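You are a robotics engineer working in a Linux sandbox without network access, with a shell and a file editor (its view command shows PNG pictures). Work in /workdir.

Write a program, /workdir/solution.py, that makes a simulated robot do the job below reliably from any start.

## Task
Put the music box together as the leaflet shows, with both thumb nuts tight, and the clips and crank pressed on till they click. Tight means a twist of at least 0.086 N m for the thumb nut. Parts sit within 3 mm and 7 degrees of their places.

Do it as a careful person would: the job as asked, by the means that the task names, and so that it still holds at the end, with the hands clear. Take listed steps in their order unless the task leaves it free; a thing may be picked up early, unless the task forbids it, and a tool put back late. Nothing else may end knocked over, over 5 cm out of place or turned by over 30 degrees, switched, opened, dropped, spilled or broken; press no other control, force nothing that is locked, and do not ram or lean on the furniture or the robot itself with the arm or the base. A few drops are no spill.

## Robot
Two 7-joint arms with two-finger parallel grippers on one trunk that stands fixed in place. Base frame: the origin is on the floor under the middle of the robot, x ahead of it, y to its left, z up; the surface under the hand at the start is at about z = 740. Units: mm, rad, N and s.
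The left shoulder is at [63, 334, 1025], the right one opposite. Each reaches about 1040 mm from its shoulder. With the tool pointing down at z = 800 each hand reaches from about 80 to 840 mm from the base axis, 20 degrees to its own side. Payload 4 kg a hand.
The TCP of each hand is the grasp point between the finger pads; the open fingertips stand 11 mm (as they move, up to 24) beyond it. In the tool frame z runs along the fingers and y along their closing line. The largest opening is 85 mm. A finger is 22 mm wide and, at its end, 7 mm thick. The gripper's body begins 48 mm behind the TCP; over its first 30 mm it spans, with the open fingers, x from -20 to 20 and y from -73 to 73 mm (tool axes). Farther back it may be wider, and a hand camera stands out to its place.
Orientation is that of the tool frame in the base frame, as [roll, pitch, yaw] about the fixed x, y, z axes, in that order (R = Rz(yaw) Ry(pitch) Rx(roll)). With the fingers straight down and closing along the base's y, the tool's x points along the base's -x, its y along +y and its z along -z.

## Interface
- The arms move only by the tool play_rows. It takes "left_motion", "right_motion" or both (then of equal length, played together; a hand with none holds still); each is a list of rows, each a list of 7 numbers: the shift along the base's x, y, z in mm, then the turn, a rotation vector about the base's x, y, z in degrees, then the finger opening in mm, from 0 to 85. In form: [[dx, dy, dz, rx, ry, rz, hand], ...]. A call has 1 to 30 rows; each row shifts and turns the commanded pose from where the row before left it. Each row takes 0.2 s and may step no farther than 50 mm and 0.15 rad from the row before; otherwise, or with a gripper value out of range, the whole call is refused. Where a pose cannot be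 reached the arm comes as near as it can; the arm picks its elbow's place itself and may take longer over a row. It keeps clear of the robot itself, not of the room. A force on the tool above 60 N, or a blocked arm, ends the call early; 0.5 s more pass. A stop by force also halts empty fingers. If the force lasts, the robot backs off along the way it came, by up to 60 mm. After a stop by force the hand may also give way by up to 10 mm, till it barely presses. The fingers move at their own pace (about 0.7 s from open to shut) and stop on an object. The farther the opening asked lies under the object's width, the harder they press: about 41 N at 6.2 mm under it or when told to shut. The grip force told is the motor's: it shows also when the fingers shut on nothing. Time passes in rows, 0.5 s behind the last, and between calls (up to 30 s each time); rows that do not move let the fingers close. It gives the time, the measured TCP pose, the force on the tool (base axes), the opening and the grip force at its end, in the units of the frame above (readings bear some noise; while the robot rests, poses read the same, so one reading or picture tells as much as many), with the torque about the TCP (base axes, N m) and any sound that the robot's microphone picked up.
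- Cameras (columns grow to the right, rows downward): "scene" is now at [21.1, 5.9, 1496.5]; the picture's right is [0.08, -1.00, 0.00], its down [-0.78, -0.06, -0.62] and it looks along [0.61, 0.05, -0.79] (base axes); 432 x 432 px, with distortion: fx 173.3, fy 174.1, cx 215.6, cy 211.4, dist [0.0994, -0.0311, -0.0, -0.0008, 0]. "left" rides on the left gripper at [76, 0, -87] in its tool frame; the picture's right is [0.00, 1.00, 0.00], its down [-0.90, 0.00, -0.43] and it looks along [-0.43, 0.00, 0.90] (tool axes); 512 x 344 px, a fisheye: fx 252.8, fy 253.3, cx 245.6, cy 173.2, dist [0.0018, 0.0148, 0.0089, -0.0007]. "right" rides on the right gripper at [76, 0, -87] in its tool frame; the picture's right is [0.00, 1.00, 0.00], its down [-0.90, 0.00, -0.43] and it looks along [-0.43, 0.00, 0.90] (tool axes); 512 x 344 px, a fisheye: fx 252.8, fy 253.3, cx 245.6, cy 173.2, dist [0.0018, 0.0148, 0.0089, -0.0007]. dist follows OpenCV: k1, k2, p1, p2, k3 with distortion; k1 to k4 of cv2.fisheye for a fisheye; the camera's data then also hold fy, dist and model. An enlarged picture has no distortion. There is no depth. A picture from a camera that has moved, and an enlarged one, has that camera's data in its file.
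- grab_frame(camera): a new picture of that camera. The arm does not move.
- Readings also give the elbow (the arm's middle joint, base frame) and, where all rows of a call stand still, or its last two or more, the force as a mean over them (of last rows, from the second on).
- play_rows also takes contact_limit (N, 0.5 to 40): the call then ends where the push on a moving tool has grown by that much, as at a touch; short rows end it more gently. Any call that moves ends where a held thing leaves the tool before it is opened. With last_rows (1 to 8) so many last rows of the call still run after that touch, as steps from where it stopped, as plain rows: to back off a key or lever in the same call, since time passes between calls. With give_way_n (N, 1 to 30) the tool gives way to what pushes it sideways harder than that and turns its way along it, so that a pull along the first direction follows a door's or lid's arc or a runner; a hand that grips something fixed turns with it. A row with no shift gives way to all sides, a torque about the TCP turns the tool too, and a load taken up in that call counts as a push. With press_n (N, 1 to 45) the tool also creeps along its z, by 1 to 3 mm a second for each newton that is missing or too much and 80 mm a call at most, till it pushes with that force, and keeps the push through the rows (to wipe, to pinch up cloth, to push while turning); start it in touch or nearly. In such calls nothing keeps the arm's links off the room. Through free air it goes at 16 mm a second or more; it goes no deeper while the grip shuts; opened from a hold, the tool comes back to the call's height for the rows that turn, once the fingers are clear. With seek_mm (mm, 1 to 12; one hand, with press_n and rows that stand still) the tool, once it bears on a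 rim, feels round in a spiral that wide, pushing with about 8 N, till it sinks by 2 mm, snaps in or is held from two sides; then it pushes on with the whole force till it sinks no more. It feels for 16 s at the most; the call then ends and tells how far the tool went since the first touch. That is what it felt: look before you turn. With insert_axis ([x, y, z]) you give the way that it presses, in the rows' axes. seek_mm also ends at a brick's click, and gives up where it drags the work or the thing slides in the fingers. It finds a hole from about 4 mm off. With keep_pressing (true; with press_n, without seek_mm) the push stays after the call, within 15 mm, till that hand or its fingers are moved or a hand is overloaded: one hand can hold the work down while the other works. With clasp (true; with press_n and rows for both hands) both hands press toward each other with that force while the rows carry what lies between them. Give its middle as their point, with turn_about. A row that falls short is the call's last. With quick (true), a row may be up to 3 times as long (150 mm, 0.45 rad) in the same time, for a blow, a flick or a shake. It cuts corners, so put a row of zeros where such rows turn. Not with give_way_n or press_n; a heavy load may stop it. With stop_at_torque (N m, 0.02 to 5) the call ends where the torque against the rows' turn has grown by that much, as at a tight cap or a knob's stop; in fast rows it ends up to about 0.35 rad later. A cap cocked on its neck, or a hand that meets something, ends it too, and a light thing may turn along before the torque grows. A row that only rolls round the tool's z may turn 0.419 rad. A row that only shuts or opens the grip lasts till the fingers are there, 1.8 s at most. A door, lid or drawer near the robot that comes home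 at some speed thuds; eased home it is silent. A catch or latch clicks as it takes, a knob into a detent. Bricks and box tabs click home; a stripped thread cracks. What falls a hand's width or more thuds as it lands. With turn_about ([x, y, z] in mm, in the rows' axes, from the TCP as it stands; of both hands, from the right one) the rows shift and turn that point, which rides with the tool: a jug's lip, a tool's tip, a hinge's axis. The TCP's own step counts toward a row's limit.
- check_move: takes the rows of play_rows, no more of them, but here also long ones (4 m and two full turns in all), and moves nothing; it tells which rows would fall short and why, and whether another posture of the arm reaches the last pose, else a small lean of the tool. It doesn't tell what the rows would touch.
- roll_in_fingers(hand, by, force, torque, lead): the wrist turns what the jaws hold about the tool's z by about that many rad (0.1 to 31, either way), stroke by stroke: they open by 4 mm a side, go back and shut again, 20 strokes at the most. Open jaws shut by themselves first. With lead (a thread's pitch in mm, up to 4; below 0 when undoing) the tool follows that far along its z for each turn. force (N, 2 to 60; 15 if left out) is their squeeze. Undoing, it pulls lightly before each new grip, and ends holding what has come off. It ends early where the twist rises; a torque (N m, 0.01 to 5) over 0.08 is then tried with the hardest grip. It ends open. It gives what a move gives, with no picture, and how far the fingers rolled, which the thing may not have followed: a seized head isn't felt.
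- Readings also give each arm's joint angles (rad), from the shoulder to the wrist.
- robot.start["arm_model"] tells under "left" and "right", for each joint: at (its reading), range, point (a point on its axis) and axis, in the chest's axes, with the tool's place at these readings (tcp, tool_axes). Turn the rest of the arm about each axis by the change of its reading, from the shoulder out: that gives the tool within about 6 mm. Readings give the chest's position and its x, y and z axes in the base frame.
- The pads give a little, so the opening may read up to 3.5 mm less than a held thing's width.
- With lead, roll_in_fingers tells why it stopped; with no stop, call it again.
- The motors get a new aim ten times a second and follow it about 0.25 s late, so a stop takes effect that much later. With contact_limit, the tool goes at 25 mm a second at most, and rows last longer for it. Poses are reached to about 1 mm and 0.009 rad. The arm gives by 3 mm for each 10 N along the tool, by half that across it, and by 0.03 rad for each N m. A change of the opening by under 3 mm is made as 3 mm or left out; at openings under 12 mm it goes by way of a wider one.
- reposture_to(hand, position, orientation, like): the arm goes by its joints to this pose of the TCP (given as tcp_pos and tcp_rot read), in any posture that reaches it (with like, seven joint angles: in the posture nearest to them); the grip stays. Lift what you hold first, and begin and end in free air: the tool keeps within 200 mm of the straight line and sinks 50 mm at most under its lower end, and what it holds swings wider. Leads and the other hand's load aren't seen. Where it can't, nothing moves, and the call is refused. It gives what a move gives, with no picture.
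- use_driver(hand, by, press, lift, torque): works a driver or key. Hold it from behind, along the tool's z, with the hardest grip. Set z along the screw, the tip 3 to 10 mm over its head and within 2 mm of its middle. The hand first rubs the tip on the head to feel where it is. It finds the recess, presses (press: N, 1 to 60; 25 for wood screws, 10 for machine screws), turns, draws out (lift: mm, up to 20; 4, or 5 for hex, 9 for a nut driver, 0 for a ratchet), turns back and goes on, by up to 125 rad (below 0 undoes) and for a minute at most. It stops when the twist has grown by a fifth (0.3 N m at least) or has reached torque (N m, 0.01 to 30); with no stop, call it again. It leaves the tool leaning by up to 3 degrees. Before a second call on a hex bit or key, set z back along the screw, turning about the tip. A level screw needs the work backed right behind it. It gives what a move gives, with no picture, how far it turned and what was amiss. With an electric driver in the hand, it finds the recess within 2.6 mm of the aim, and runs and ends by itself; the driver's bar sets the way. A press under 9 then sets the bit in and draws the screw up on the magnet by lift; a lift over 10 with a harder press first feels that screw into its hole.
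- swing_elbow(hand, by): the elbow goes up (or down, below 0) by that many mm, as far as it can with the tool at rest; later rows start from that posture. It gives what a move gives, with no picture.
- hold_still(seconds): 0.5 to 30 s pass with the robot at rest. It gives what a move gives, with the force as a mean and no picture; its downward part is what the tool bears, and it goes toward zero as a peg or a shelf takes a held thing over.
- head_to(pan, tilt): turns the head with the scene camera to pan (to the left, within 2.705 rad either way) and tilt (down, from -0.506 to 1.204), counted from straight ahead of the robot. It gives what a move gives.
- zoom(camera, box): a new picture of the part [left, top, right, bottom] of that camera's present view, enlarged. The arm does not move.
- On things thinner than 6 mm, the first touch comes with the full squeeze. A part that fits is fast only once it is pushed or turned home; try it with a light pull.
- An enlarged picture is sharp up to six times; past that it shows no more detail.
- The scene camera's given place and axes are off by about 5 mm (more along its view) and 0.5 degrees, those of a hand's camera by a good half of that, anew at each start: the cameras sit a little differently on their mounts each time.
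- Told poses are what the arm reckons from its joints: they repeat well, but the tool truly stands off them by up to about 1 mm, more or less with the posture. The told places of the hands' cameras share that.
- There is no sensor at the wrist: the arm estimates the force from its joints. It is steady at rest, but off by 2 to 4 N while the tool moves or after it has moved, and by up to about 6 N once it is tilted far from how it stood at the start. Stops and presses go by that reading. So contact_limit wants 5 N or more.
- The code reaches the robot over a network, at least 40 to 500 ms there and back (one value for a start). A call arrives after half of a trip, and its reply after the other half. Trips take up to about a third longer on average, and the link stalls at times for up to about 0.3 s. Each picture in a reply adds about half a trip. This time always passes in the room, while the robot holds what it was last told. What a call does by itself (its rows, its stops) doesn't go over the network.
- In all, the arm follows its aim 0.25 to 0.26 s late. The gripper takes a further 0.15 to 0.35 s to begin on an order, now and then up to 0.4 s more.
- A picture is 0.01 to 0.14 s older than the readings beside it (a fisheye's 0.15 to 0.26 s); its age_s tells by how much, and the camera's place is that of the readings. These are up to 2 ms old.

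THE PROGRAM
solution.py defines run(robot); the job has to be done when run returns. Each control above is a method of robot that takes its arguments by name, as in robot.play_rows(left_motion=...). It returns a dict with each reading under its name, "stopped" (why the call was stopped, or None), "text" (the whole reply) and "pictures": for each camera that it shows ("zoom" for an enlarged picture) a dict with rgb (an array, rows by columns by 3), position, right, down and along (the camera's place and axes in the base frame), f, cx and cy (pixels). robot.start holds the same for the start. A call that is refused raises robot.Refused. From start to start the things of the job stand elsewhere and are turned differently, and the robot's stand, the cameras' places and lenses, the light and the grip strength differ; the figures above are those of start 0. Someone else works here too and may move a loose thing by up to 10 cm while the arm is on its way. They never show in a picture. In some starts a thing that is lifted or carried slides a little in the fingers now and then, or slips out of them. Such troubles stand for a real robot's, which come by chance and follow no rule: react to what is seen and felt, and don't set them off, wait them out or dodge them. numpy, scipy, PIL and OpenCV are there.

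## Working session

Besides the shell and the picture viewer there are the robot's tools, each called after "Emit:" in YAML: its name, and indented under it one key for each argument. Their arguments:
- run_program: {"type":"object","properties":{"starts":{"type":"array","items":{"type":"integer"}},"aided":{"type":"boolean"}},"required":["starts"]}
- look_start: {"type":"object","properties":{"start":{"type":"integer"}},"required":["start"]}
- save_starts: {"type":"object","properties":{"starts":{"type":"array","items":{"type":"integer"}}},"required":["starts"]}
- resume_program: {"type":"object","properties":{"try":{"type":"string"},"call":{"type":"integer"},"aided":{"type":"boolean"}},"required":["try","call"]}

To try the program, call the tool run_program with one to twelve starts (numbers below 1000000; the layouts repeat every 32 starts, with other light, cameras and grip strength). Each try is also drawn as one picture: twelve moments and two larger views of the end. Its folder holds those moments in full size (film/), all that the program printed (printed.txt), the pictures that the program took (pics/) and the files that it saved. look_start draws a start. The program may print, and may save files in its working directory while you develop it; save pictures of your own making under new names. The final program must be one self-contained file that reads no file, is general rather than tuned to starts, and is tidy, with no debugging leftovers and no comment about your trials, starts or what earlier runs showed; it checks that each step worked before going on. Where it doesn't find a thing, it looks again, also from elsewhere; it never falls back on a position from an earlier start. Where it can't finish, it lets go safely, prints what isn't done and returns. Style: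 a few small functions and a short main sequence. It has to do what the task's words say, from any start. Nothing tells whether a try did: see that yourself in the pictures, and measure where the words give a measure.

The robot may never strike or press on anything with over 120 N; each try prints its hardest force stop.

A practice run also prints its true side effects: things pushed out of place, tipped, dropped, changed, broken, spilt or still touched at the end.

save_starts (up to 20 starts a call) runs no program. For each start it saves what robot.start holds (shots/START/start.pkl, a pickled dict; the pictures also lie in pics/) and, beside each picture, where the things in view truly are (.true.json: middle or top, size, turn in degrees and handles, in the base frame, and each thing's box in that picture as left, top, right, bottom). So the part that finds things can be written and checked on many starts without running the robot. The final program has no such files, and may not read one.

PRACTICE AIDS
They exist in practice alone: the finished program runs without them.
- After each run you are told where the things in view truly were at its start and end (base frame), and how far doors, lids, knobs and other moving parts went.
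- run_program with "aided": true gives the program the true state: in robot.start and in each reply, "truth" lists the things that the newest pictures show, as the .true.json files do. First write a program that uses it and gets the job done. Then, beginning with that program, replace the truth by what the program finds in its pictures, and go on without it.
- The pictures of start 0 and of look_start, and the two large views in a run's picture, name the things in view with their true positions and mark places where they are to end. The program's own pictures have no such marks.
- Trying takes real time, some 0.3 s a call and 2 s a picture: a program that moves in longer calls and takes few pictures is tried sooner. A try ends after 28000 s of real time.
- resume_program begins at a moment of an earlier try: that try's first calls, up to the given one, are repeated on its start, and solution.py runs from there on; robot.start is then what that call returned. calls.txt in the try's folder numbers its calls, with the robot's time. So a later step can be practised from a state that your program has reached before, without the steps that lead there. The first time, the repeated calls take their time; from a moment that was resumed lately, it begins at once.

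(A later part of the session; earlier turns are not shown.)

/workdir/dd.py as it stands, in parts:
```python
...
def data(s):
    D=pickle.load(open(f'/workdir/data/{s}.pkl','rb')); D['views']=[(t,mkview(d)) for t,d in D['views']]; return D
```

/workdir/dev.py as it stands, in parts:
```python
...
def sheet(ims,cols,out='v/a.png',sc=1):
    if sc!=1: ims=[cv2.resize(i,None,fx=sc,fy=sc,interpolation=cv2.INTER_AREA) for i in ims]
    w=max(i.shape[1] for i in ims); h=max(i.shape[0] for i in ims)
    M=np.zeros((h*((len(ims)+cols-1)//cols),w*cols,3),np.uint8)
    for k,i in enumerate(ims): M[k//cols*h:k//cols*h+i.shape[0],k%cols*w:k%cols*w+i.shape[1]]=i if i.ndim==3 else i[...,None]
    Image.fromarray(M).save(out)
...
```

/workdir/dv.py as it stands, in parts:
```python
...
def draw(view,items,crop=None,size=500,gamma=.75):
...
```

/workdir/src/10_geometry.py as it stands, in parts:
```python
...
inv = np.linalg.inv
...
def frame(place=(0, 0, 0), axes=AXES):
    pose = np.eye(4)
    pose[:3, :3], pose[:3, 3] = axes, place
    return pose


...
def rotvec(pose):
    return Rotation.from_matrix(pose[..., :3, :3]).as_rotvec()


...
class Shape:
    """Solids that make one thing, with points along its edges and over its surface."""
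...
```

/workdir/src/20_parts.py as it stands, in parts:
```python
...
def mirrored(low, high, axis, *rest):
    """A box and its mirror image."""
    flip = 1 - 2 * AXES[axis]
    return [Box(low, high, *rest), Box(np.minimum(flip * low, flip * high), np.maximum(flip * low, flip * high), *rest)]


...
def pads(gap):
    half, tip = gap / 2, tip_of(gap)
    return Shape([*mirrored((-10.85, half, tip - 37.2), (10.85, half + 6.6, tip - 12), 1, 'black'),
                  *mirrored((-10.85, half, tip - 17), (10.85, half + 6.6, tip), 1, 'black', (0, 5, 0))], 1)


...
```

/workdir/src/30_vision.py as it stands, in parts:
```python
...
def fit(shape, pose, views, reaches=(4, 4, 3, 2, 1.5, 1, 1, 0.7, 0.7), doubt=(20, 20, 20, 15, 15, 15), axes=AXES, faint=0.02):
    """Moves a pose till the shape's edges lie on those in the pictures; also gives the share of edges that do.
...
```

```bash
cd /workdir && cat src/30_vision.py src/40_arms.py; cat x_collect.py dd.py dv.py build.py mont.py
```

```text
# ---------------------------------------------------------------- pictures

class View:
    """An enlarged picture with the pose of its camera."""

    def __init__(self, picture, correction=np.eye(4)):
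        axes = Rotation.from_matrix(np.column_stack([picture[k] for k in ('right', 'down', 'along')])).as_matrix()
        self.pose = frame(picture['position'], axes) @ correction
        self.f, self.centre = picture['f'], np.array([picture['cx'], picture['cy']])
        self.rgb = np.asarray(picture['rgb'], np.float32)
        self.size = np.array(self.rgb.shape[1::-1])
        self.screens = []
        self.slopes = {}

    @property
    def eye(self):
        return self.pose[:3, 3]

    def project(self, points):
        local = (points - self.eye) @ self.pose[:3, :3]
        return self.centre + self.f * local[..., :2] / np.maximum(local[..., 2:], 1)

    def rays(self, pixels):
        flat = (np.asarray(pixels) - self.centre) / self.f
        return unit(flat @ self.pose[:3, :2].T + self.pose[:3, 2])

    def at_height(self, pixels, height):
        rays = self.rays(pixels)
        return self.eye + rays * ((height - self.eye[2]) / np.minimum(rays[..., 2:], -1e-3))

    def scale(self, point):
        """Pixels to a millimetre at a point."""
        return self.f / max(dot(point - self.eye, self.pose[:3, 2]), 1)

    def shows(self, points):
        """Which points are in the picture and not behind the things listed as its screens."""
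        pixels = self.project(points)
        shown = ((pixels > 3) & (pixels < self.size - 4)).all(-1)
        for shape, pose, margin in self.screens:
            back = inv(pose)
            shown &= ~shape.hides(apply(back, points), apply(back, self.eye), margin)
        return shown

    def slope(self, blur):
        """Gradients of brightness and, counting more since shadows leave it alone, of hue."""
        if blur not in self.slopes:
            tones = np.log(cv2.GaussianBlur(self.rgb, (0, 0), blur) + 20)
            tones = tones @ np.array([[0.33, 1.2, 0.8], [0.34, -1.2, 0.8], [0.33, 0, -1.6]], np.float32)
            self.slopes[blur] = [cv2.Sobel(tones, -1, *order, scale=(blur + 0.5) / 8) for order in ((1, 0), (0, 1))]
        return self.slopes[blur]

    def nearest_edges(self, pixels, normals, reach, faint):
        """How far along each normal the likeliest edge lies, and how clear it is (0 to 1)."""
        steps = np.linspace(-reach, reach, 2 * int(min(reach, 14)) + 3)
        where = (pixels[:, None] + steps[:, None] * normals[:, None]).astype(np.float32)
        across, down = (cv2.remap(g, where, None, cv2.INTER_LINEAR) for g in self.slope(2.0 if reach > 14 else 1.0))
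        nx, ny = normals.T[:, :, None, None]
        strength = np.maximum(norm(across * nx + down * ny) - norm(down * nx - across * ny), 0)
        before, here, after = strength[:, :-2], strength[:, 1:-1], strength[:, 2:]
        clear = here ** 2 / (here ** 2 + faint ** 2) * (here >= before) * (here > after)
        best = np.arange(len(pixels)), np.argmax(clear * here ** 0.5 * np.exp(-1.5 * (steps[1:-1] / reach) ** 2), 1)
        lean = (before - after)[best] / np.minimum(2 * (before - 2 * here + after)[best], -1e-9)
        return steps[1:-1][best[1]] + np.clip(lean, -1, 1) * (steps[1] - steps[0]), clear[best]


def edge_errors(shape, pose, view, reach, faint):
    """For the edge points in sight: the points, their pixels to a mm of movement, errors in pixels, weights, clarity."""
    points, tangents, weights = shape.outline(apply(inv(pose), view.eye))
    points, tangents = apply(pose, points), tangents @ pose[:3, :3].T
    shown = view.shows(points)
    if shown.sum() < 3:
        return None
    points, tangents, weights = points[shown], tangents[shown], weights[shown]
    pixels = view.project(points)
    along = view.project(points + 0.1 * tangents) - pixels
    normals = unit(along)[:, ::-1] * (1, -1)
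    rates = np.stack([dot(view.project(points + 0.1 * axis) - pixels, normals) * 10 for axis in AXES], 1)
    errors, clear = view.nearest_edges(pixels, normals, reach, faint)
    return points, rates, errors, weights * np.minimum(10 * norm(along) / norm(rates), 1), clear


def fit(shape, pose, views, reaches=(4, 4, 3, 2, 1.5, 1, 1, 0.7, 0.7), doubt=(20, 20, 20, 15, 15, 15), axes=AXES, faint=0.02):
    """Moves a pose till the shape's edges lie on those in the pictures; also gives the share of edges that do.

    doubt tells how far off the first pose may be: in degrees about the axes, and in mm along them.
    """
    first, shifts = pose, np.zeros((len(views), 3))
    scaled = np.kron(np.eye(2), axes) / np.r_[np.radians(doubt[:3]), doubt[3:]]
    slack = 0.4 if len(views) > 1 else 0.01
    for reach in reaches:
        middle = apply(pose, shape.middle)
        normal = np.eye(6 + shifts.size) / slack ** 2
        normal[:6, :6] = scaled @ scaled.T
        pull = normal @ np.r_[twist_between(pose, first, middle), -shifts.ravel()]
        matched, total = 0.0, 1e-9
        for i, view in enumerate(views):
            scale = view.scale(middle)
            pixels = max(reach * scale, 2.5)
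            found = edge_errors(shape, frame(shifts[i]) @ pose, view, pixels, faint)
            if found is None:
                continue
            points, rates, errors, weights, clear = found
            rows = np.zeros((len(points), len(pull)))
            rows[:, :3], rows[:, 3:6], rows[:, 6 + 3 * i:9 + 3 * i] = np.cross(points - middle, rates), rates, rates
            trust = weights * clear / (errors ** 2 + (0.3 * pixels) ** 2) / 4
            normal += rows.T @ (rows * trust[:, None])
            pull += rows.T @ (errors * trust)
            matched += np.sum(weights * clear * np.exp(-0.5 * (errors / max(1.0, 0.3 * scale)) ** 2))
            total += weights.sum()
        step = np.linalg.solve(normal, pull)
        pose, shifts = nudged(pose, step[:6], middle), shifts + step[6:].reshape(-1, 3)
    return pose, matched / total


# ---------------------------------------------------------------- arms

class Trouble(Exception):
    """A step did not work out."""


def angle_about(axis, a, b):
    return np.arctan2(dot(axis, np.cross(a, b)), dot(a, b))


def beyond(value, easy, limit):
    """A cost that is 0 up to an easy value, grows to 1 at a limit and is endless past it."""
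    share = np.maximum((value - easy) / (limit - easy), 0)
    return np.where(share > 1, np.inf, share ** 2)


class Link:
    """The robot, with its latest readings."""

    def __init__(self, robot):
        self.robot, self.readings = robot, dict(robot.start)

    def call(self, name, **arguments):
        try:
            reply = getattr(self.robot, name)(**arguments)
        except self.robot.Refused as refusal:
            raise Trouble(f'{name} was refused: {refusal}') from None
        self.readings.update(reply)
        return reply


class Arm:
    def __init__(self, link, side):
        self.link, self.side, self.gap = link, side, OPEN
        model = link.readings['arm_model'][side]
        points, axes = np.array(model['point']), np.array(model['axis'])
        limbs = np.diff([*points[1::2], model['tcp']], axis=0)
        self.shoulder = points[1] + link.readings['chest position']
        self.lengths = norm(limbs)
        self.signs = np.ones(7)
        self.signs[::2] = np.sign(dot(axes[::2], np.array([Z, *limbs])))
        self.lens = link.readings['pictures'][side]
        self.told_mount = self.mount = inv(self.pose) @ View(self.lens).pose
        self.outward = np.sign(self.shoulder[1])
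        self.home = frame((330, 560 * self.outward, TABLE_Z + 300)) @ turn(X, 180)

    def read(self, name):
        return self.link.readings[f'{self.side}_{name}']

    @property
    def pose(self):
        return frame(self.read('tcp_pos'), Rotation.from_euler('xyz', self.read('tcp_rot')).as_matrix())

    def posture(self, tools):
        """Near enough the joint angles for tool poses, with the elbow up; and where the wrist then is."""
        upper, fore, hand = self.lengths
        along = tools[..., :3, 2]
        wrist = tools[..., :3, 3] - hand * along - self.shoulder
        span, toward = norm(wrist)[..., None], unit(wrist)
        ahead = np.clip((upper ** 2 - fore ** 2 + span ** 2) / (2 * span * upper), -0.9999, 0.9999)
        first = ahead * toward + np.sqrt(1 - ahead ** 2) * unit(Z - toward[..., 2:] * toward)
        second = unit(wrist - upper * first)
        hinges = np.cross(Z, first), np.cross(first, second), np.cross(second, along)
        joints = [angle_about(Z, Y, hinges[0]), np.radians(between(Z, first)),
                  angle_about(first, *hinges[:2]), np.radians(between(first, second)),
                  angle_about(second, *hinges[1:]), np.radians(between(second, along)),
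                  angle_about(along, hinges[2], -tools[..., :3, 1])]
        return np.stack(joints, -1) * self.signs, wrist + self.shoulder

    def strain(self, tools):
        """How awkward tool poses are for this arm; endless where they are out of its reach."""
        joints, wrist = self.posture(tools)
        joints, span, full = np.abs(joints), norm(wrist - self.shoulder), self.lengths[:2].sum()
        return (2 * beyond(span, full - 70, full - 3) + beyond(span, 360, 275) + beyond(wrist[..., 0], 300, 190)
                + beyond(joints[..., 4], 1.3, 2.5) + beyond(joints[..., 5], 1.6, 1.96) + beyond(joints[..., 5], 0.7, 0.2)
                + beyond(joints[..., 6], 1.8, 2.8) + beyond(-self.outward * wrist[..., 1], 0, 320))

    def play(self, rows, **options):
        for start in range(0, len(rows), 30):
            reply = self.link.call('play_rows', **{f'{self.side}_motion': rows[start:start + 30]}, **options)
            if reply['stopped']:
                break
        return reply

    def rows(self, poses, pace):
        rows = []
        for a, b in zip(poses, poses[1:]):
            twist = twist_between(a, b, a[:3, 3])
            count = int(max(norm(twist[3:]) / pace, norm(twist[:3]) / 0.145)) + 1
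            rows += [np.r_[twist[3:] / count, np.degrees(twist[:3]) / count, self.gap].tolist()] * count
        return rows

    def still(self, count):
        return [[0.0] * 6 + [float(self.gap)]] * count

    def glide(self, *poses, pace=35):
        """Goes through poses in straight lines, through free air."""
        reply = self.play(self.rows([self.pose, *poses], pace) + self.still(2))
        if reply['stopped']:
            raise Trouble(f'the {self.side} arm was stopped: {reply["stopped"]}')

    def swing(self, tool):
        """Goes to a pose by the joints, and ends with the elbow up."""
        self.link.call('reposture_to', hand=self.side, position=tool[:3, 3].tolist(), like=self.posture(tool)[0].tolist(),
                       orientation=Rotation.from_matrix(tool[:3, :3]).as_euler('xyz').tolist())

    def is_at(self, tool, within=3):
        twist = twist_between(self.pose, tool, tool[:3, 3])
        return max(norm(twist[3:]), np.degrees(norm(twist[:3]))) < within

    def way(self, start, end):
        """Poses in a straight line, turning the way round that the wrist allows."""
        lean = tipping(start[:3, 2], end[:3, 2])
        roll = np.degrees(angle_about(end[:3, 2], (lean @ start)[:3, 0], end[:3, 0]))
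        ways = []
        for angle in (roll, roll - np.copysign(360, roll)):
            count = int(max(norm(end[:3, 3] - start[:3, 3]) / 34, np.hypot(angle, between(start[:3, 2], end[:3, 2])) / 8)) + 1
            twist = np.r_[rotvec(lean), end[:3, 3] - start[:3, 3]]
            poses = [nudged(start, share * twist, start[:3, 3]) @ turn(Z, share * angle) for share in np.linspace(0, 1, count + 1)]
            last_joint = np.unwrap(self.posture(np.array(poses))[0][:, 6])
            ways.append((abs(self.read('joint angles')[6] + last_joint[-1] - last_joint[0]), poses))
        return min(ways, key=lambda way: way[0])[1]

    def set_gap(self, gap):
        self.gap = float(np.clip(gap, 0, OPEN))
        self.play(self.still(3))

    def picture(self, point, radius):
        """An enlarged picture of a ball of space."""
        x, y, z = apply(inv(self.pose @ self.mount), point)
        size = np.array(self.lens['rgb'].shape[1::-1])
        centre = (self.lens['cx'], self.lens['cy']) + self.lens['f'] * np.arctan2(np.hypot(x, y), z) * unit(np.array([x, y]))
        half = np.clip(self.lens['f'] * np.arctan(radius / np.linalg.norm([x, y, z])), 42, 150)
        centre = np.clip(centre, half, size - half)
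        reply = self.link.call('zoom', camera=self.side, box=np.r_[centre - half, centre + half].round().astype(int).tolist())
        view = View(reply['pictures']['zoom'], inv(self.told_mount) @ self.mount)
        view.tool = view.pose @ inv(self.mount)
        view.screens = [(Shape(finger_solids(self.read('finger_gap'))), view.tool, 0.7)]
        return view

    def calibrate(self):
        """Finds how the camera truly sits, from where it sees the open fingers."""
        view = self.picture(self.pose[:3, 3], 66)
        view.screens = [(Shape(mirrored((-12, 50, -60), (9, 70, 6), 1, 'black')), view.tool, 0)]
        shape, reaches = pads(self.read('finger_gap')), (4, 3, 2, 2, 1, 1, 0.5, 0.5)
        guesses = (view.tool @ frame(3 * np.array(shift)) for shift in (O, *AXES, *-AXES))
        tool, score = max((fit(shape, guess, [view], reaches, (0.3, 0.3, 0.3, 5, 5, 5)) for guess in guesses), key=lambda f: f[1])
        if score > 0.55:
            self.mount = inv(tool) @ view.pose
        return score > 0.55


import pickle
def cams(target,dist,leans):
    out=[]
    for lean in leans:
        for az in range(0,360,45) if lean else (0,):
            for roll in range(0,360,20):
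                out.append(frame(target)@turn(Z,az)@turn(Y,lean)@turn(Z,roll)@turn(X,180)@frame((0,0,-dist))@turn(X,-8))
    return np.array(out)
def run(robot):
    L=Link(robot); arms=[Arm(L,s) for s in ('left','right')]
    T={(t['name'],tuple(t['centre'])):t for t in robot.start['truth']}
    D={'views':[],'start':robot.start}
    def save(tag,v): D['views'].append((tag,dict(pose=v.pose,f=v.f,centre=v.centre,rgb=v.rgb.astype(np.uint8),tool=getattr(v,'tool',None))))
    for a in arms:
        a.swing(a.home)
    b=[t for t in T.values() if 'board' in t['name']][0]; B=frame((*b['centre'][:2],MAT_Z))@turn(Z,b['yaw']+90)
    L.call('head_to',pan=0.0,tilt=0.85)
    r=L.call('grab_frame',camera='scene'); p=r['pictures']['scene']; D['scene']=p
    T.update({(t['name'],tuple(t['centre'])):t for t in r['truth']})
    c=np.array([p['cx'],p['cy']]); h=p['f']*0.72
    save('wide',View(L.call('zoom',camera='scene',box=np.r_[c-h,c+h].astype(int).tolist())['pictures']['zoom']))
    c=View(p).project(apply(B,(170,0,40))); h=p['f']*0.33
    r=L.call('zoom',camera='scene',box=np.r_[c-h,c+h].astype(int).tolist()); save('mid',View(r['pictures']['zoom']))
    T.update({(t['name'],tuple(t['centre'])):t for t in r['truth']})
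    for y in (300,0,-300):
        c=View(p).project(apply(B,(0,y,10))); h=p['f']*0.21
        r=L.call('zoom',camera='scene',box=np.r_[c-h,c+h].astype(int).tolist()); save('head',View(r['pictures']['zoom']))
        T.update({(t['name'],tuple(t['centre'])):t for t in r['truth']})
    def goto(a,target,dist,leans):
        tools=cams(target,dist,leans)@inv(a.mount)
        pts=np.einsum('nij,pj->npi',(inv(B)@tools)[:,:3,:3],BODY.cloud)+(inv(B)@tools)[:,None,:3,3]
        bad=((pts[...,0]>185+0.3*pts[...,2])&(pts[...,2]<290)).any(1)
        cost=a.strain(tools)+100*bad+between((tools@a.mount)[:,:3,3]-target,Z)/30
        a.swing(tools[np.argmin(cost)])
    rad={'pin cylinder':110,'comb block':50,'steel comb':52,'flywheel':35,'trinket drawer':65,'clear cover':125,'bearing clip':35,'thumb nut':35,'crank':40}
    for a,ys in zip(arms,((300,0),(-300,))):
        for y in ys:
            P=apply(B,(0,y,0)); goto(a,P,380,(0,12,24)); a.play(a.still(2))
            if y:
                pic=a.picture; got=[]
                a.picture=lambda *k:(got.append(pic(*k)),got[-1])[1]
                print(a.calibrate(),end=' '); a.picture=pic; save('cal',got[0])
            save('over',a.picture(P,235))
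        for t in list(T.values()):
            if t['name'] in rad and (t['centre'][1]>0)==(a.side=='left'):
                P=np.array(t['centre']); goto(a,P,300 if rad[t['name']]>100 else 235,(20,30)); mid=a.pose
                for s in (-42,42):
                    a.glide(mid@frame((0,s,0))); save((t['name'],tuple(t['centre'])),a.picture(P,rad[t['name']]))
        a.swing(a.home)
    D['truth']=list(T.values())
    pickle.dump(D,open('data.pkl','wb'))
from dv import *
import pickle
def mkview(d):
    v=View.__new__(View); v.pose=d['pose']; v.f=d['f']; v.centre=d['centre']; v.rgb=d['rgb'].astype(np.float32); v.size=np.array(v.rgb.shape[1::-1]); v.slopes={}; v.tool=d['tool']
    v.screens=[] if v.tool is None else [(Shape(finger_solids(d.get('gap',85))),v.tool,.7)]
    return v
def data(s):
    D=pickle.load(open(f'/workdir/data/{s}.pkl','rb')); D['views']=[(t,mkview(d)) for t,d in D['views']]; return D
# dev: loads src and adds drawing + dimension fitting
from dev import *
import os
for _f in sorted(glob.glob('/workdir/src/*.py')): exec(compile(open(_f).read(),_f,'exec'))
def draw(view,items,crop=None,size=500,gamma=.75):
    pts=[]
    for shape,pose in items:
        p,t,w=shape.outline(apply(inv(pose),view.eye)); p=apply(pose,p); s=view.shows(p); pts.append((view.project(p[s]),w[s]))
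    im=(255*(view.rgb/255)**gamma).astype(np.uint8)
    if crop and len(pts[0][0]):
        a=pts[0][0]; c=(a.min(0)+a.max(0))/2; h=(a.max(0)-a.min(0)).max()/2*crop
    else: c=view.size/2; h=view.size.max()/2
    k=size/2/h; M=np.array([[k,0,size/2-k*c[0]],[0,k,size/2-k*c[1]]])
    im=cv2.warpAffine(im,M,(size,size),flags=cv2.INTER_CUBIC)
    for a,w in pts:
        for (u,v),ww in zip(a@M[:,:2].T+M[:,2],w): cv2.circle(im,(int(u*16),int(v*16)),10,(0,255,0) if ww>.9 else (255,0,255),-1,cv2.LINE_AA,4)
    return im
def fit_dims(make,dims,groups,free,iters=4,reaches=(2,1.5,1,.7),faint=.02):
    """groups: list of [pose,[views]]; each has own pose"""
    dims=dict(dims)
    for it in range(iters):
        sh=make(**dims); reach=reaches[min(it,len(reaches)-1)]
        alt=[make(**{**dims,k:dims[k]+.02}) for k in free]
        H=np.eye(len(free))/2**2; g=np.zeros(len(free))
        from scipy.spatial import cKDTree
        sc=[]
        for G in groups:
            G[0],s=fit(sh,G[0],G[1],(reach*1.5,reach,reach),faint=faint); sc.append(s)
            rows=[];ws=[];es=[]
            for i,v in enumerate(G[1]):
                mid=apply(G[0],sh.middle); px=max(reach*v.scale(mid),2.5)
                p,r,e,w,c=edge_errors(sh,G[0],v,px,faint)
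                J=[]
                for a in alt:
                    q=apply(G[0],a.outline(apply(inv(G[0]),v.eye))[0]); d,ix=cKDTree(q).query(p)
                    J.append(np.where(d<.1,dot(q[ix]-p,r)/.02,0))
                ex=np.zeros((len(p),3*len(G[1]))); ex[:,3*i:3*i+3]=r
                rows.append(np.c_[np.array(J).T,np.cross(p-mid,r),r,ex]); ws.append(w*c/(e**2+(.3*px)**2)); es.append(e)
            A=np.vstack(rows);w=np.concatenate(ws);e=np.concatenate(es); n=len(free)
            N=A.T@(A*w[:,None]); b=A.T@(e*w); N[n:,n:]+=np.diag(np.r_[np.ones(6)*1e-2,np.ones(3*len(G[1]))*25]); 
            K=N[:n,n:]@inv(N[n:,n:]); H+=N[:n,:n]-K@N[n:,:n]; g+=b[:n]-K@b[n:]
        st=np.linalg.solve(H,g)
        for k,s in zip(free,st): dims[k]+=float(s)
    sd=np.sqrt(np.diag(inv(H)))
    print(' '.join(f'{k}={dims[k]:.2f}({s:.2f})' for k,s in zip(free,sd)),'\nscores',np.array(sc))
    return dims
import glob,sys
src=''.join(open(f).read() for f in sorted(glob.glob('/workdir/src/*.py'))).rstrip()+'\n'
for extra in sys.argv[1:]: src+='\n\n'+open(extra).read()
open('/workdir/solution.py','w').write(src); compile(src,'s','exec'); print(src.count('\n'),'lines')
import sys
from PIL import Image, ImageDraw
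out=sys.argv[1]; cols=int(sys.argv[2]); sc=float(sys.argv[3]); fs=sys.argv[4:]
import os
ims=[Image.open(f).convert("RGB").rotate(180 if os.environ.get("ROT") else 0) for f in fs]
ims=[i.resize((int(i.width*sc),int(i.height*sc)),Image.LANCZOS) for i in ims]
w=max(i.width for i in ims); h=max(i.height for i in ims)
rows=(len(ims)+cols-1)//cols
M=Image.new('RGB',(w*cols,h*rows))
for k,i in enumerate(ims):
    ImageDraw.Draw(i).text((3,3),'/'.join(fs[k].split('/')[-3::2]),fill=(255,255,0))
    M.paste(i,((k%cols)*w,(k//cols)*h))
M.save(out)
```

```bash
cd /workdir && for s in 1 2 3 7 8 9 10 12 14 16 18; do cp runs/008_start$s/data.pkl data/$s.pkl; done; ls -la data; cat dev.py; ls runs/008_start12 runs/008_start12/film; df -h . | tail -1; ls keep/*; ls v
```

```text
total 349148
drwxr-xr-x  2 agent agent     4096 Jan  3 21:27 .
drwxr-xr-x 10 agent agent     4096 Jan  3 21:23 ..
-rw-r--r--  1 agent agent 22978426 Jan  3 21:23 0.pkl
-rw-r--r--  1 agent agent 26232645 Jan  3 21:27 1.pkl
-rw-r--r--  1 agent agent 26232657 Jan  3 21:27 10.pkl
-rw-r--r--  1 agent agent 26232656 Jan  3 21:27 12.pkl
-rw-r--r--  1 agent agent 26232649 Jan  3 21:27 14.pkl
-rw-r--r--  1 agent agent 26232658 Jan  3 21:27 16.pkl
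-rw-r--r--  1 agent agent 26232649 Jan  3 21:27 18.pkl
-rw-r--r--  1 agent agent 26232654 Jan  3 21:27 2.pkl
-rw-r--r--  1 agent agent 26232651 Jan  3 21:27 3.pkl
-rw-r--r--  1 agent agent 22978417 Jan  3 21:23 5.pkl
-rw-r--r--  1 agent agent 22978429 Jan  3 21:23 6.pkl
-rw-r--r--  1 agent agent 26232810 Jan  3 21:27 7.pkl
-rw-r--r--  1 agent agent 26232497 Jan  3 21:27 8.pkl
-rw-r--r--  1 agent agent 26232651 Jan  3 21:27 9.pkl
import json,glob,numpy as np,cv2
from PIL import Image
from scipy.spatial.transform import Rotation as Rot
np.set_printoptions(precision=2,suppress=True,linewidth=170)
def load(f):
    f=f.replace('.png','').replace('.json','')
    d=json.load(open(f+'.json'))
    for k in ('position','right','down','along'): d[k]=np.array(d[k],float)
    d['rgb']=np.array(Image.open(f+'.png').convert('RGB')); return d
def zooms(run): return [load(f) for f in sorted(glob.glob(run+'/pics/*_zoom.png'),key=lambda f:int(f.split('/')[-1].split('_')[0]))]
def proj(p,P):
    d=np.asarray(P,float)-p['position']; z=d@p['along']
    return np.stack([p['cx']+p['f']*(d@p['right'])/z,p['cy']+p['f']*(d@p['down'])/z],-1)
def ortho(p,o,a,b,ra,rb,s=4,grid=10,gamma=1):
    A,B=np.meshgrid(np.arange(ra[0],ra[1],1/s),np.arange(rb[0],rb[1],1/s))
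    uv=proj(p,np.array(o,float)+A[...,None]*np.array(a)+B[...,None]*np.array(b)).astype(np.float32)
    im=cv2.remap(p['rgb'],uv[...,0],uv[...,1],cv2.INTER_CUBIC)
    im=(255*(im/255)**gamma).astype(np.uint8); ov=im.copy()
    for v in np.arange(np.ceil(ra[0]/grid)*grid,ra[1],grid):
        x=int(round((v-ra[0])*s)); cv2.line(ov,(x,0),(x,9999),(0,255,0),1)
    for v in np.arange(np.ceil(rb[0]/grid)*grid,rb[1],grid):
        y=int(round((v-rb[0])*s)); cv2.line(ov,(0,y),(9999,y),(0,255,0),1)
    im=cv2.addWeighted(im,.7,ov,.3,0)
    for v in np.arange(np.ceil(ra[0]/grid)*grid,ra[1],grid): cv2.putText(im,'%d'%v,(int((v-ra[0])*s)+1,10),0,.35,(255,255,0))
    for v in np.arange(np.ceil(rb[0]/grid)*grid,rb[1],grid): cv2.putText(im,'%d'%v,(1,int((v-rb[0])*s)-1),0,.35,(255,255,0))
    return im
def sheet(ims,cols,out='v/a.png',sc=1):
    if sc!=1: ims=[cv2.resize(i,None,fx=sc,fy=sc,interpolation=cv2.INTER_AREA) for i in ims]
    w=max(i.shape[1] for i in ims); h=max(i.shape[0] for i in ims)
    M=np.zeros((h*((len(ims)+cols-1)//cols),w*cols,3),np.uint8)
    for k,i in enumerate(ims): M[k//cols*h:k//cols*h+i.shape[0],k%cols*w:k%cols*w+i.shape[1]]=i if i.ndim==3 else i[...,None]
    Image.fromarray(M).save(out)
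def ray(p,uv):
    d=p['along']+p['right']*(uv[0]-p['cx'])/p['f']+p['down']*(uv[1]-p['cy'])/p['f']; return d/np.linalg.norm(d)
def tri(obs):
    A=np.zeros((3,3)); b=np.zeros(3)
    for p,uv in obs:
        d=ray(p,uv); M=np.eye(3)-np.outer(d,d); A+=M; b+=M@p['position']
    return np.linalg.solve(A,b)
runs/008_start12:
calls.txt
data.pkl
film
film.png
pics
printed.txt
solution.py

runs/008_start12/film:
00_0s.png
01_12s.png
02_19s.png
03_25s.png
04_36s.png
05_49s.png
06_70s.png
07_86s.png
08_99s.png
09_110s.png
10_138s.png
11_149s.png
/dev/vda        252G  2.4G   79G   3% /
keep/004_start0:
calls.txt
film
film.png
pics
printed.txt
solution.py

keep/005_start0:
calls.txt
film
film.png
pics
printed.txt
solution.py

keep/006_start0:
calls.txt
film
film.png
pics
printed.txt
solution.py
a.png
b.png
c.png
d.png
```

View /workdir/start0/pics/000_scene.png

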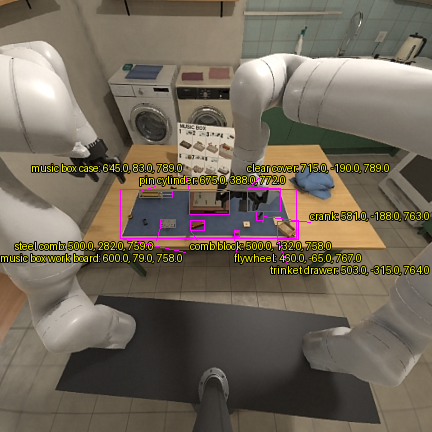

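```bash
cd /workdir && cat > t.py <<'E'
from dd import *
ims=[]
for s in (12,14):
    D=data(s)
    ims+=[cv2.resize(v.rgb.astype(np.uint8),(432,432)) for t,v in D['views'] if t in('cal','wide','mid')]
    ims+=[cv2.resize(v.rgb.astype(np.uint8),(432,432)) for t,v in D['views'] if t in('head',)]
    ims+=[cv2.resize(v.rgb.astype(np.uint8),(432,432)) for t,v in D['views'] if t in('over',)][:1]
sheet(ims,4)
E
python3 t.py
```

```text
(no output)
```

View /workdir/v/a.png

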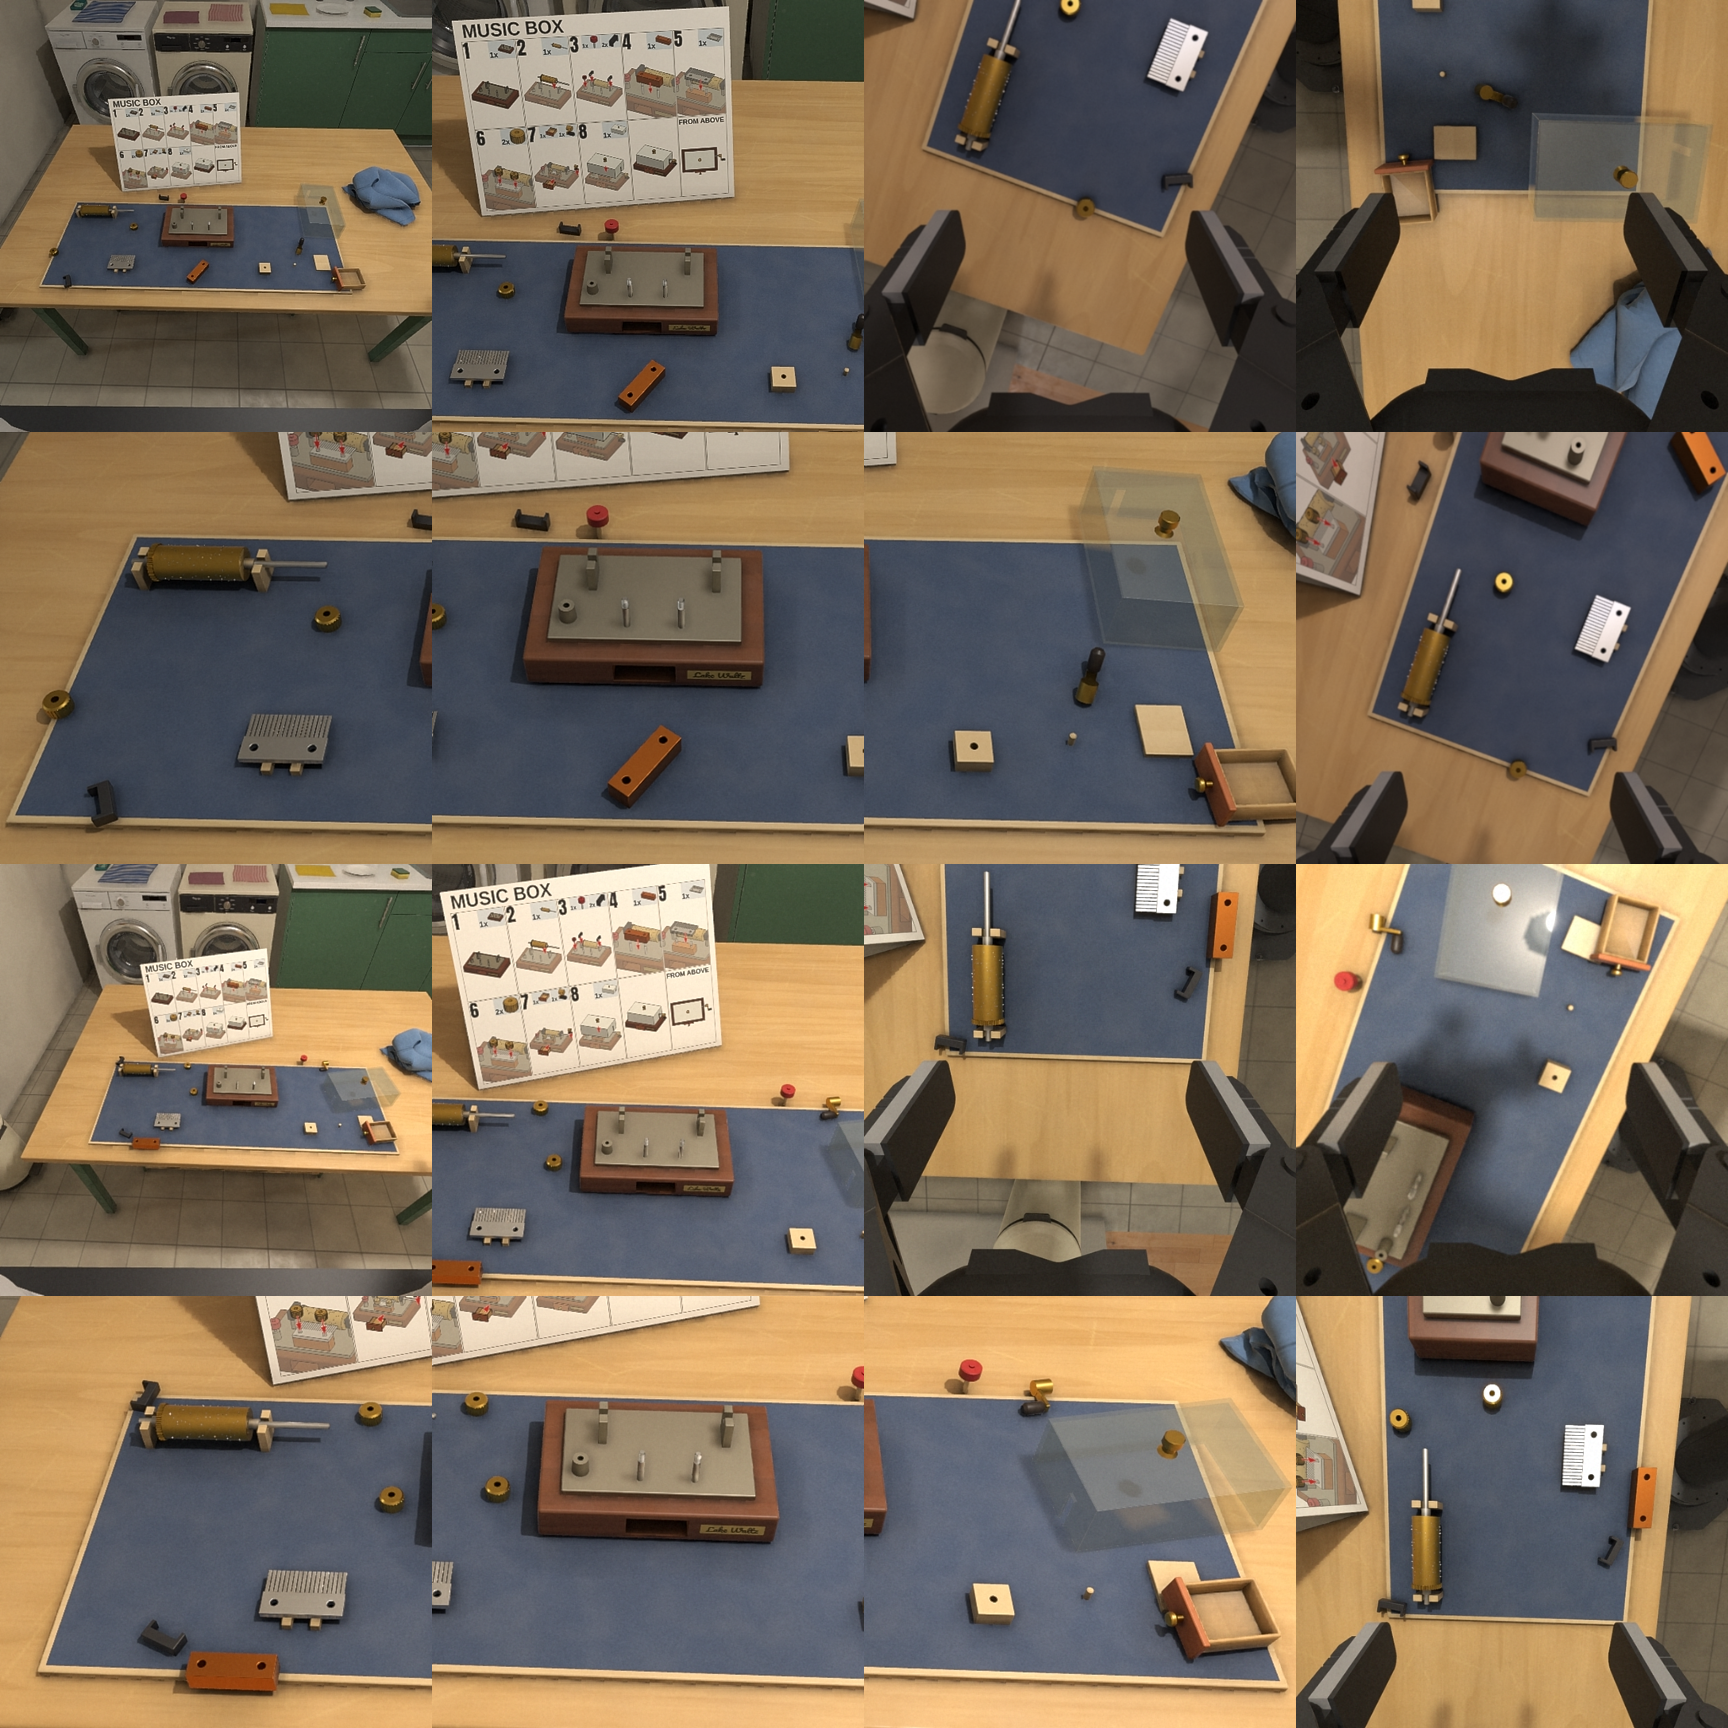

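```bash
cd /workdir && cat > t.py <<'E'
from dd import *
ims=[]
for s in (1,2,3,7,8,9,10,12,14,16,18):
    D=data(s)
    for t,view in D['views']:
        if t!='cal': continue
        view.screens = [(Shape(mirrored((-12, 50, -60), (9, 70, 6), 1, 'black')), view.tool, 0)]
        shape, reaches = pads(85), (4, 3, 2, 2, 1, 1, 0.5, 0.5)
        guesses = [view.tool @ frame(3 * np.array(shift)) for shift in (O, *AXES, *-AXES)]
        F=[fit(shape, guess, [view], reaches, (0.3, 0.3, 0.3, 5, 5, 5)) for guess in guesses]
        tool,score=max(F,key=lambda f:f[1])
        guesses = [view.tool @ frame(3 * np.array(shift)) for shift in itertools.product((-1,0,1),(-1,0,1),(-2,-1,0,1,2))]
        F=[fit(shape, guess, [view], (2,1.5,1,1,.5,.5), (0.3, 0.3, 0.3, 5, 5, 5)) for guess in guesses]
        tool2,score2=max(F,key=lambda f:f[1])
        print(s,round(score,2),(inv(view.tool)@tool)[:3,3],round(score2,2),(inv(view.tool)@tool2)[:3,3],np.degrees(rotvec(inv(view.tool)@tool2)))
        if score<.62: ims+=[draw(view,[(shape,tool)],size=700),draw(view,[(shape,tool2)],size=700)]
sheet(ims,2)
E
python3 t.py
```

```text
1 0.86 [-0.96  2.02  0.29] 0.86 [-0.96  2.02  0.29] [-0.12  0.18  0.14]
1 0.56 [2.87 1.   0.21] 0.88 [ 2.82  1.01 -6.19] [-0.    0.   -0.03]
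2 0.85 [ 3.01 -0.27 -3.69] 0.85 [ 3.01 -0.27 -3.67] [-0.06  0.12  0.12]
2 0.8 [-1.38  1.24  2.26] 0.49 [-2.18  0.74  3.09] [ 0.18  0.06 -0.33]
3 0.85 [ 2.61  1.39 -0.28] 0.84 [ 2.61  1.39 -0.27] [ 0.07  0.02 -0.1 ]
3 0.8 [-1.64  0.77  0.01] 0.81 [-1.64  0.77 -0.01] [0.03 0.02 0.13]
7 0.86 [-0.69  1.93  2.09] 0.86 [-0.7   1.94  2.1 ] [ 0.03 -0.01 -0.03]
7 0.79 [-0.03 -2.    1.89] 0.78 [-0.03 -2.01  1.84] [-0.03  0.15  0.16]
8 0.87 [ 2.71  1.13 -2.35] 0.86 [ 2.71  1.12 -2.37] [ 0.08  0.03 -0.07]
8 0.82 [ 0.94 -1.68 -2.41] 0.82 [ 0.94 -1.68 -2.41] [-0.08  0.03  0.21]
9 0.88 [ 0.93 -2.64 -1.34] 0.87 [ 0.93 -2.64 -1.33] [0.05 0.24 0.02]
9 0.8 [ 0.69 -0.18 -1.85] 0.81 [ 0.69 -0.21 -1.71] [-0.16  0.01  0.21]
10 0.89 [-0.63  1.05 -0.48] 0.89 [-0.63  1.05 -0.48] [ 0.01 -0.09 -0.14]
10 0.81 [ 3.93  1.68 -3.32] 0.82 [ 3.94  1.67 -3.36] [ 0.35 -0.12 -0.13]
12 0.51 [-4.27 -2.01  2.42] 0.84 [-4.34 -1.87 -4.27] [ 0.03 -0.04  0.11]
12 0.83 [ 2.66 -0.36 -3.16] 0.83 [ 2.66 -0.35 -3.15] [ 0.16 -0.03 -0.01]
14 0.4 [ 0.18 -1.44 -2.63] 0.89 [ 3.59 -3.8  -6.37] [-0.08  0.01  0.04]
14 0.76 [ 0.78  0.23 -3.59] 0.76 [ 0.78  0.23 -3.57] [-0.12  0.08  0.13]
16 0.83 [-2.35  0.3   1.27] 0.82 [-2.36  0.29  1.33] [0.13 0.1  0.09]
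16 0.79 [ 4.33  0.43 -0.82] 0.79 [ 4.32  0.43 -0.82] [-0.13  0.01 -0.07]
18 0.83 [-0.87  0.75  3.99] 0.83 [-0.87  0.75  4.  ] [0.26 0.01 0.03]
18 0.74 [-1.58 -1.27  2.84] 0.45 [-0.68 -0.87  2.67] [ 0.3  -0.   -0.05]
```

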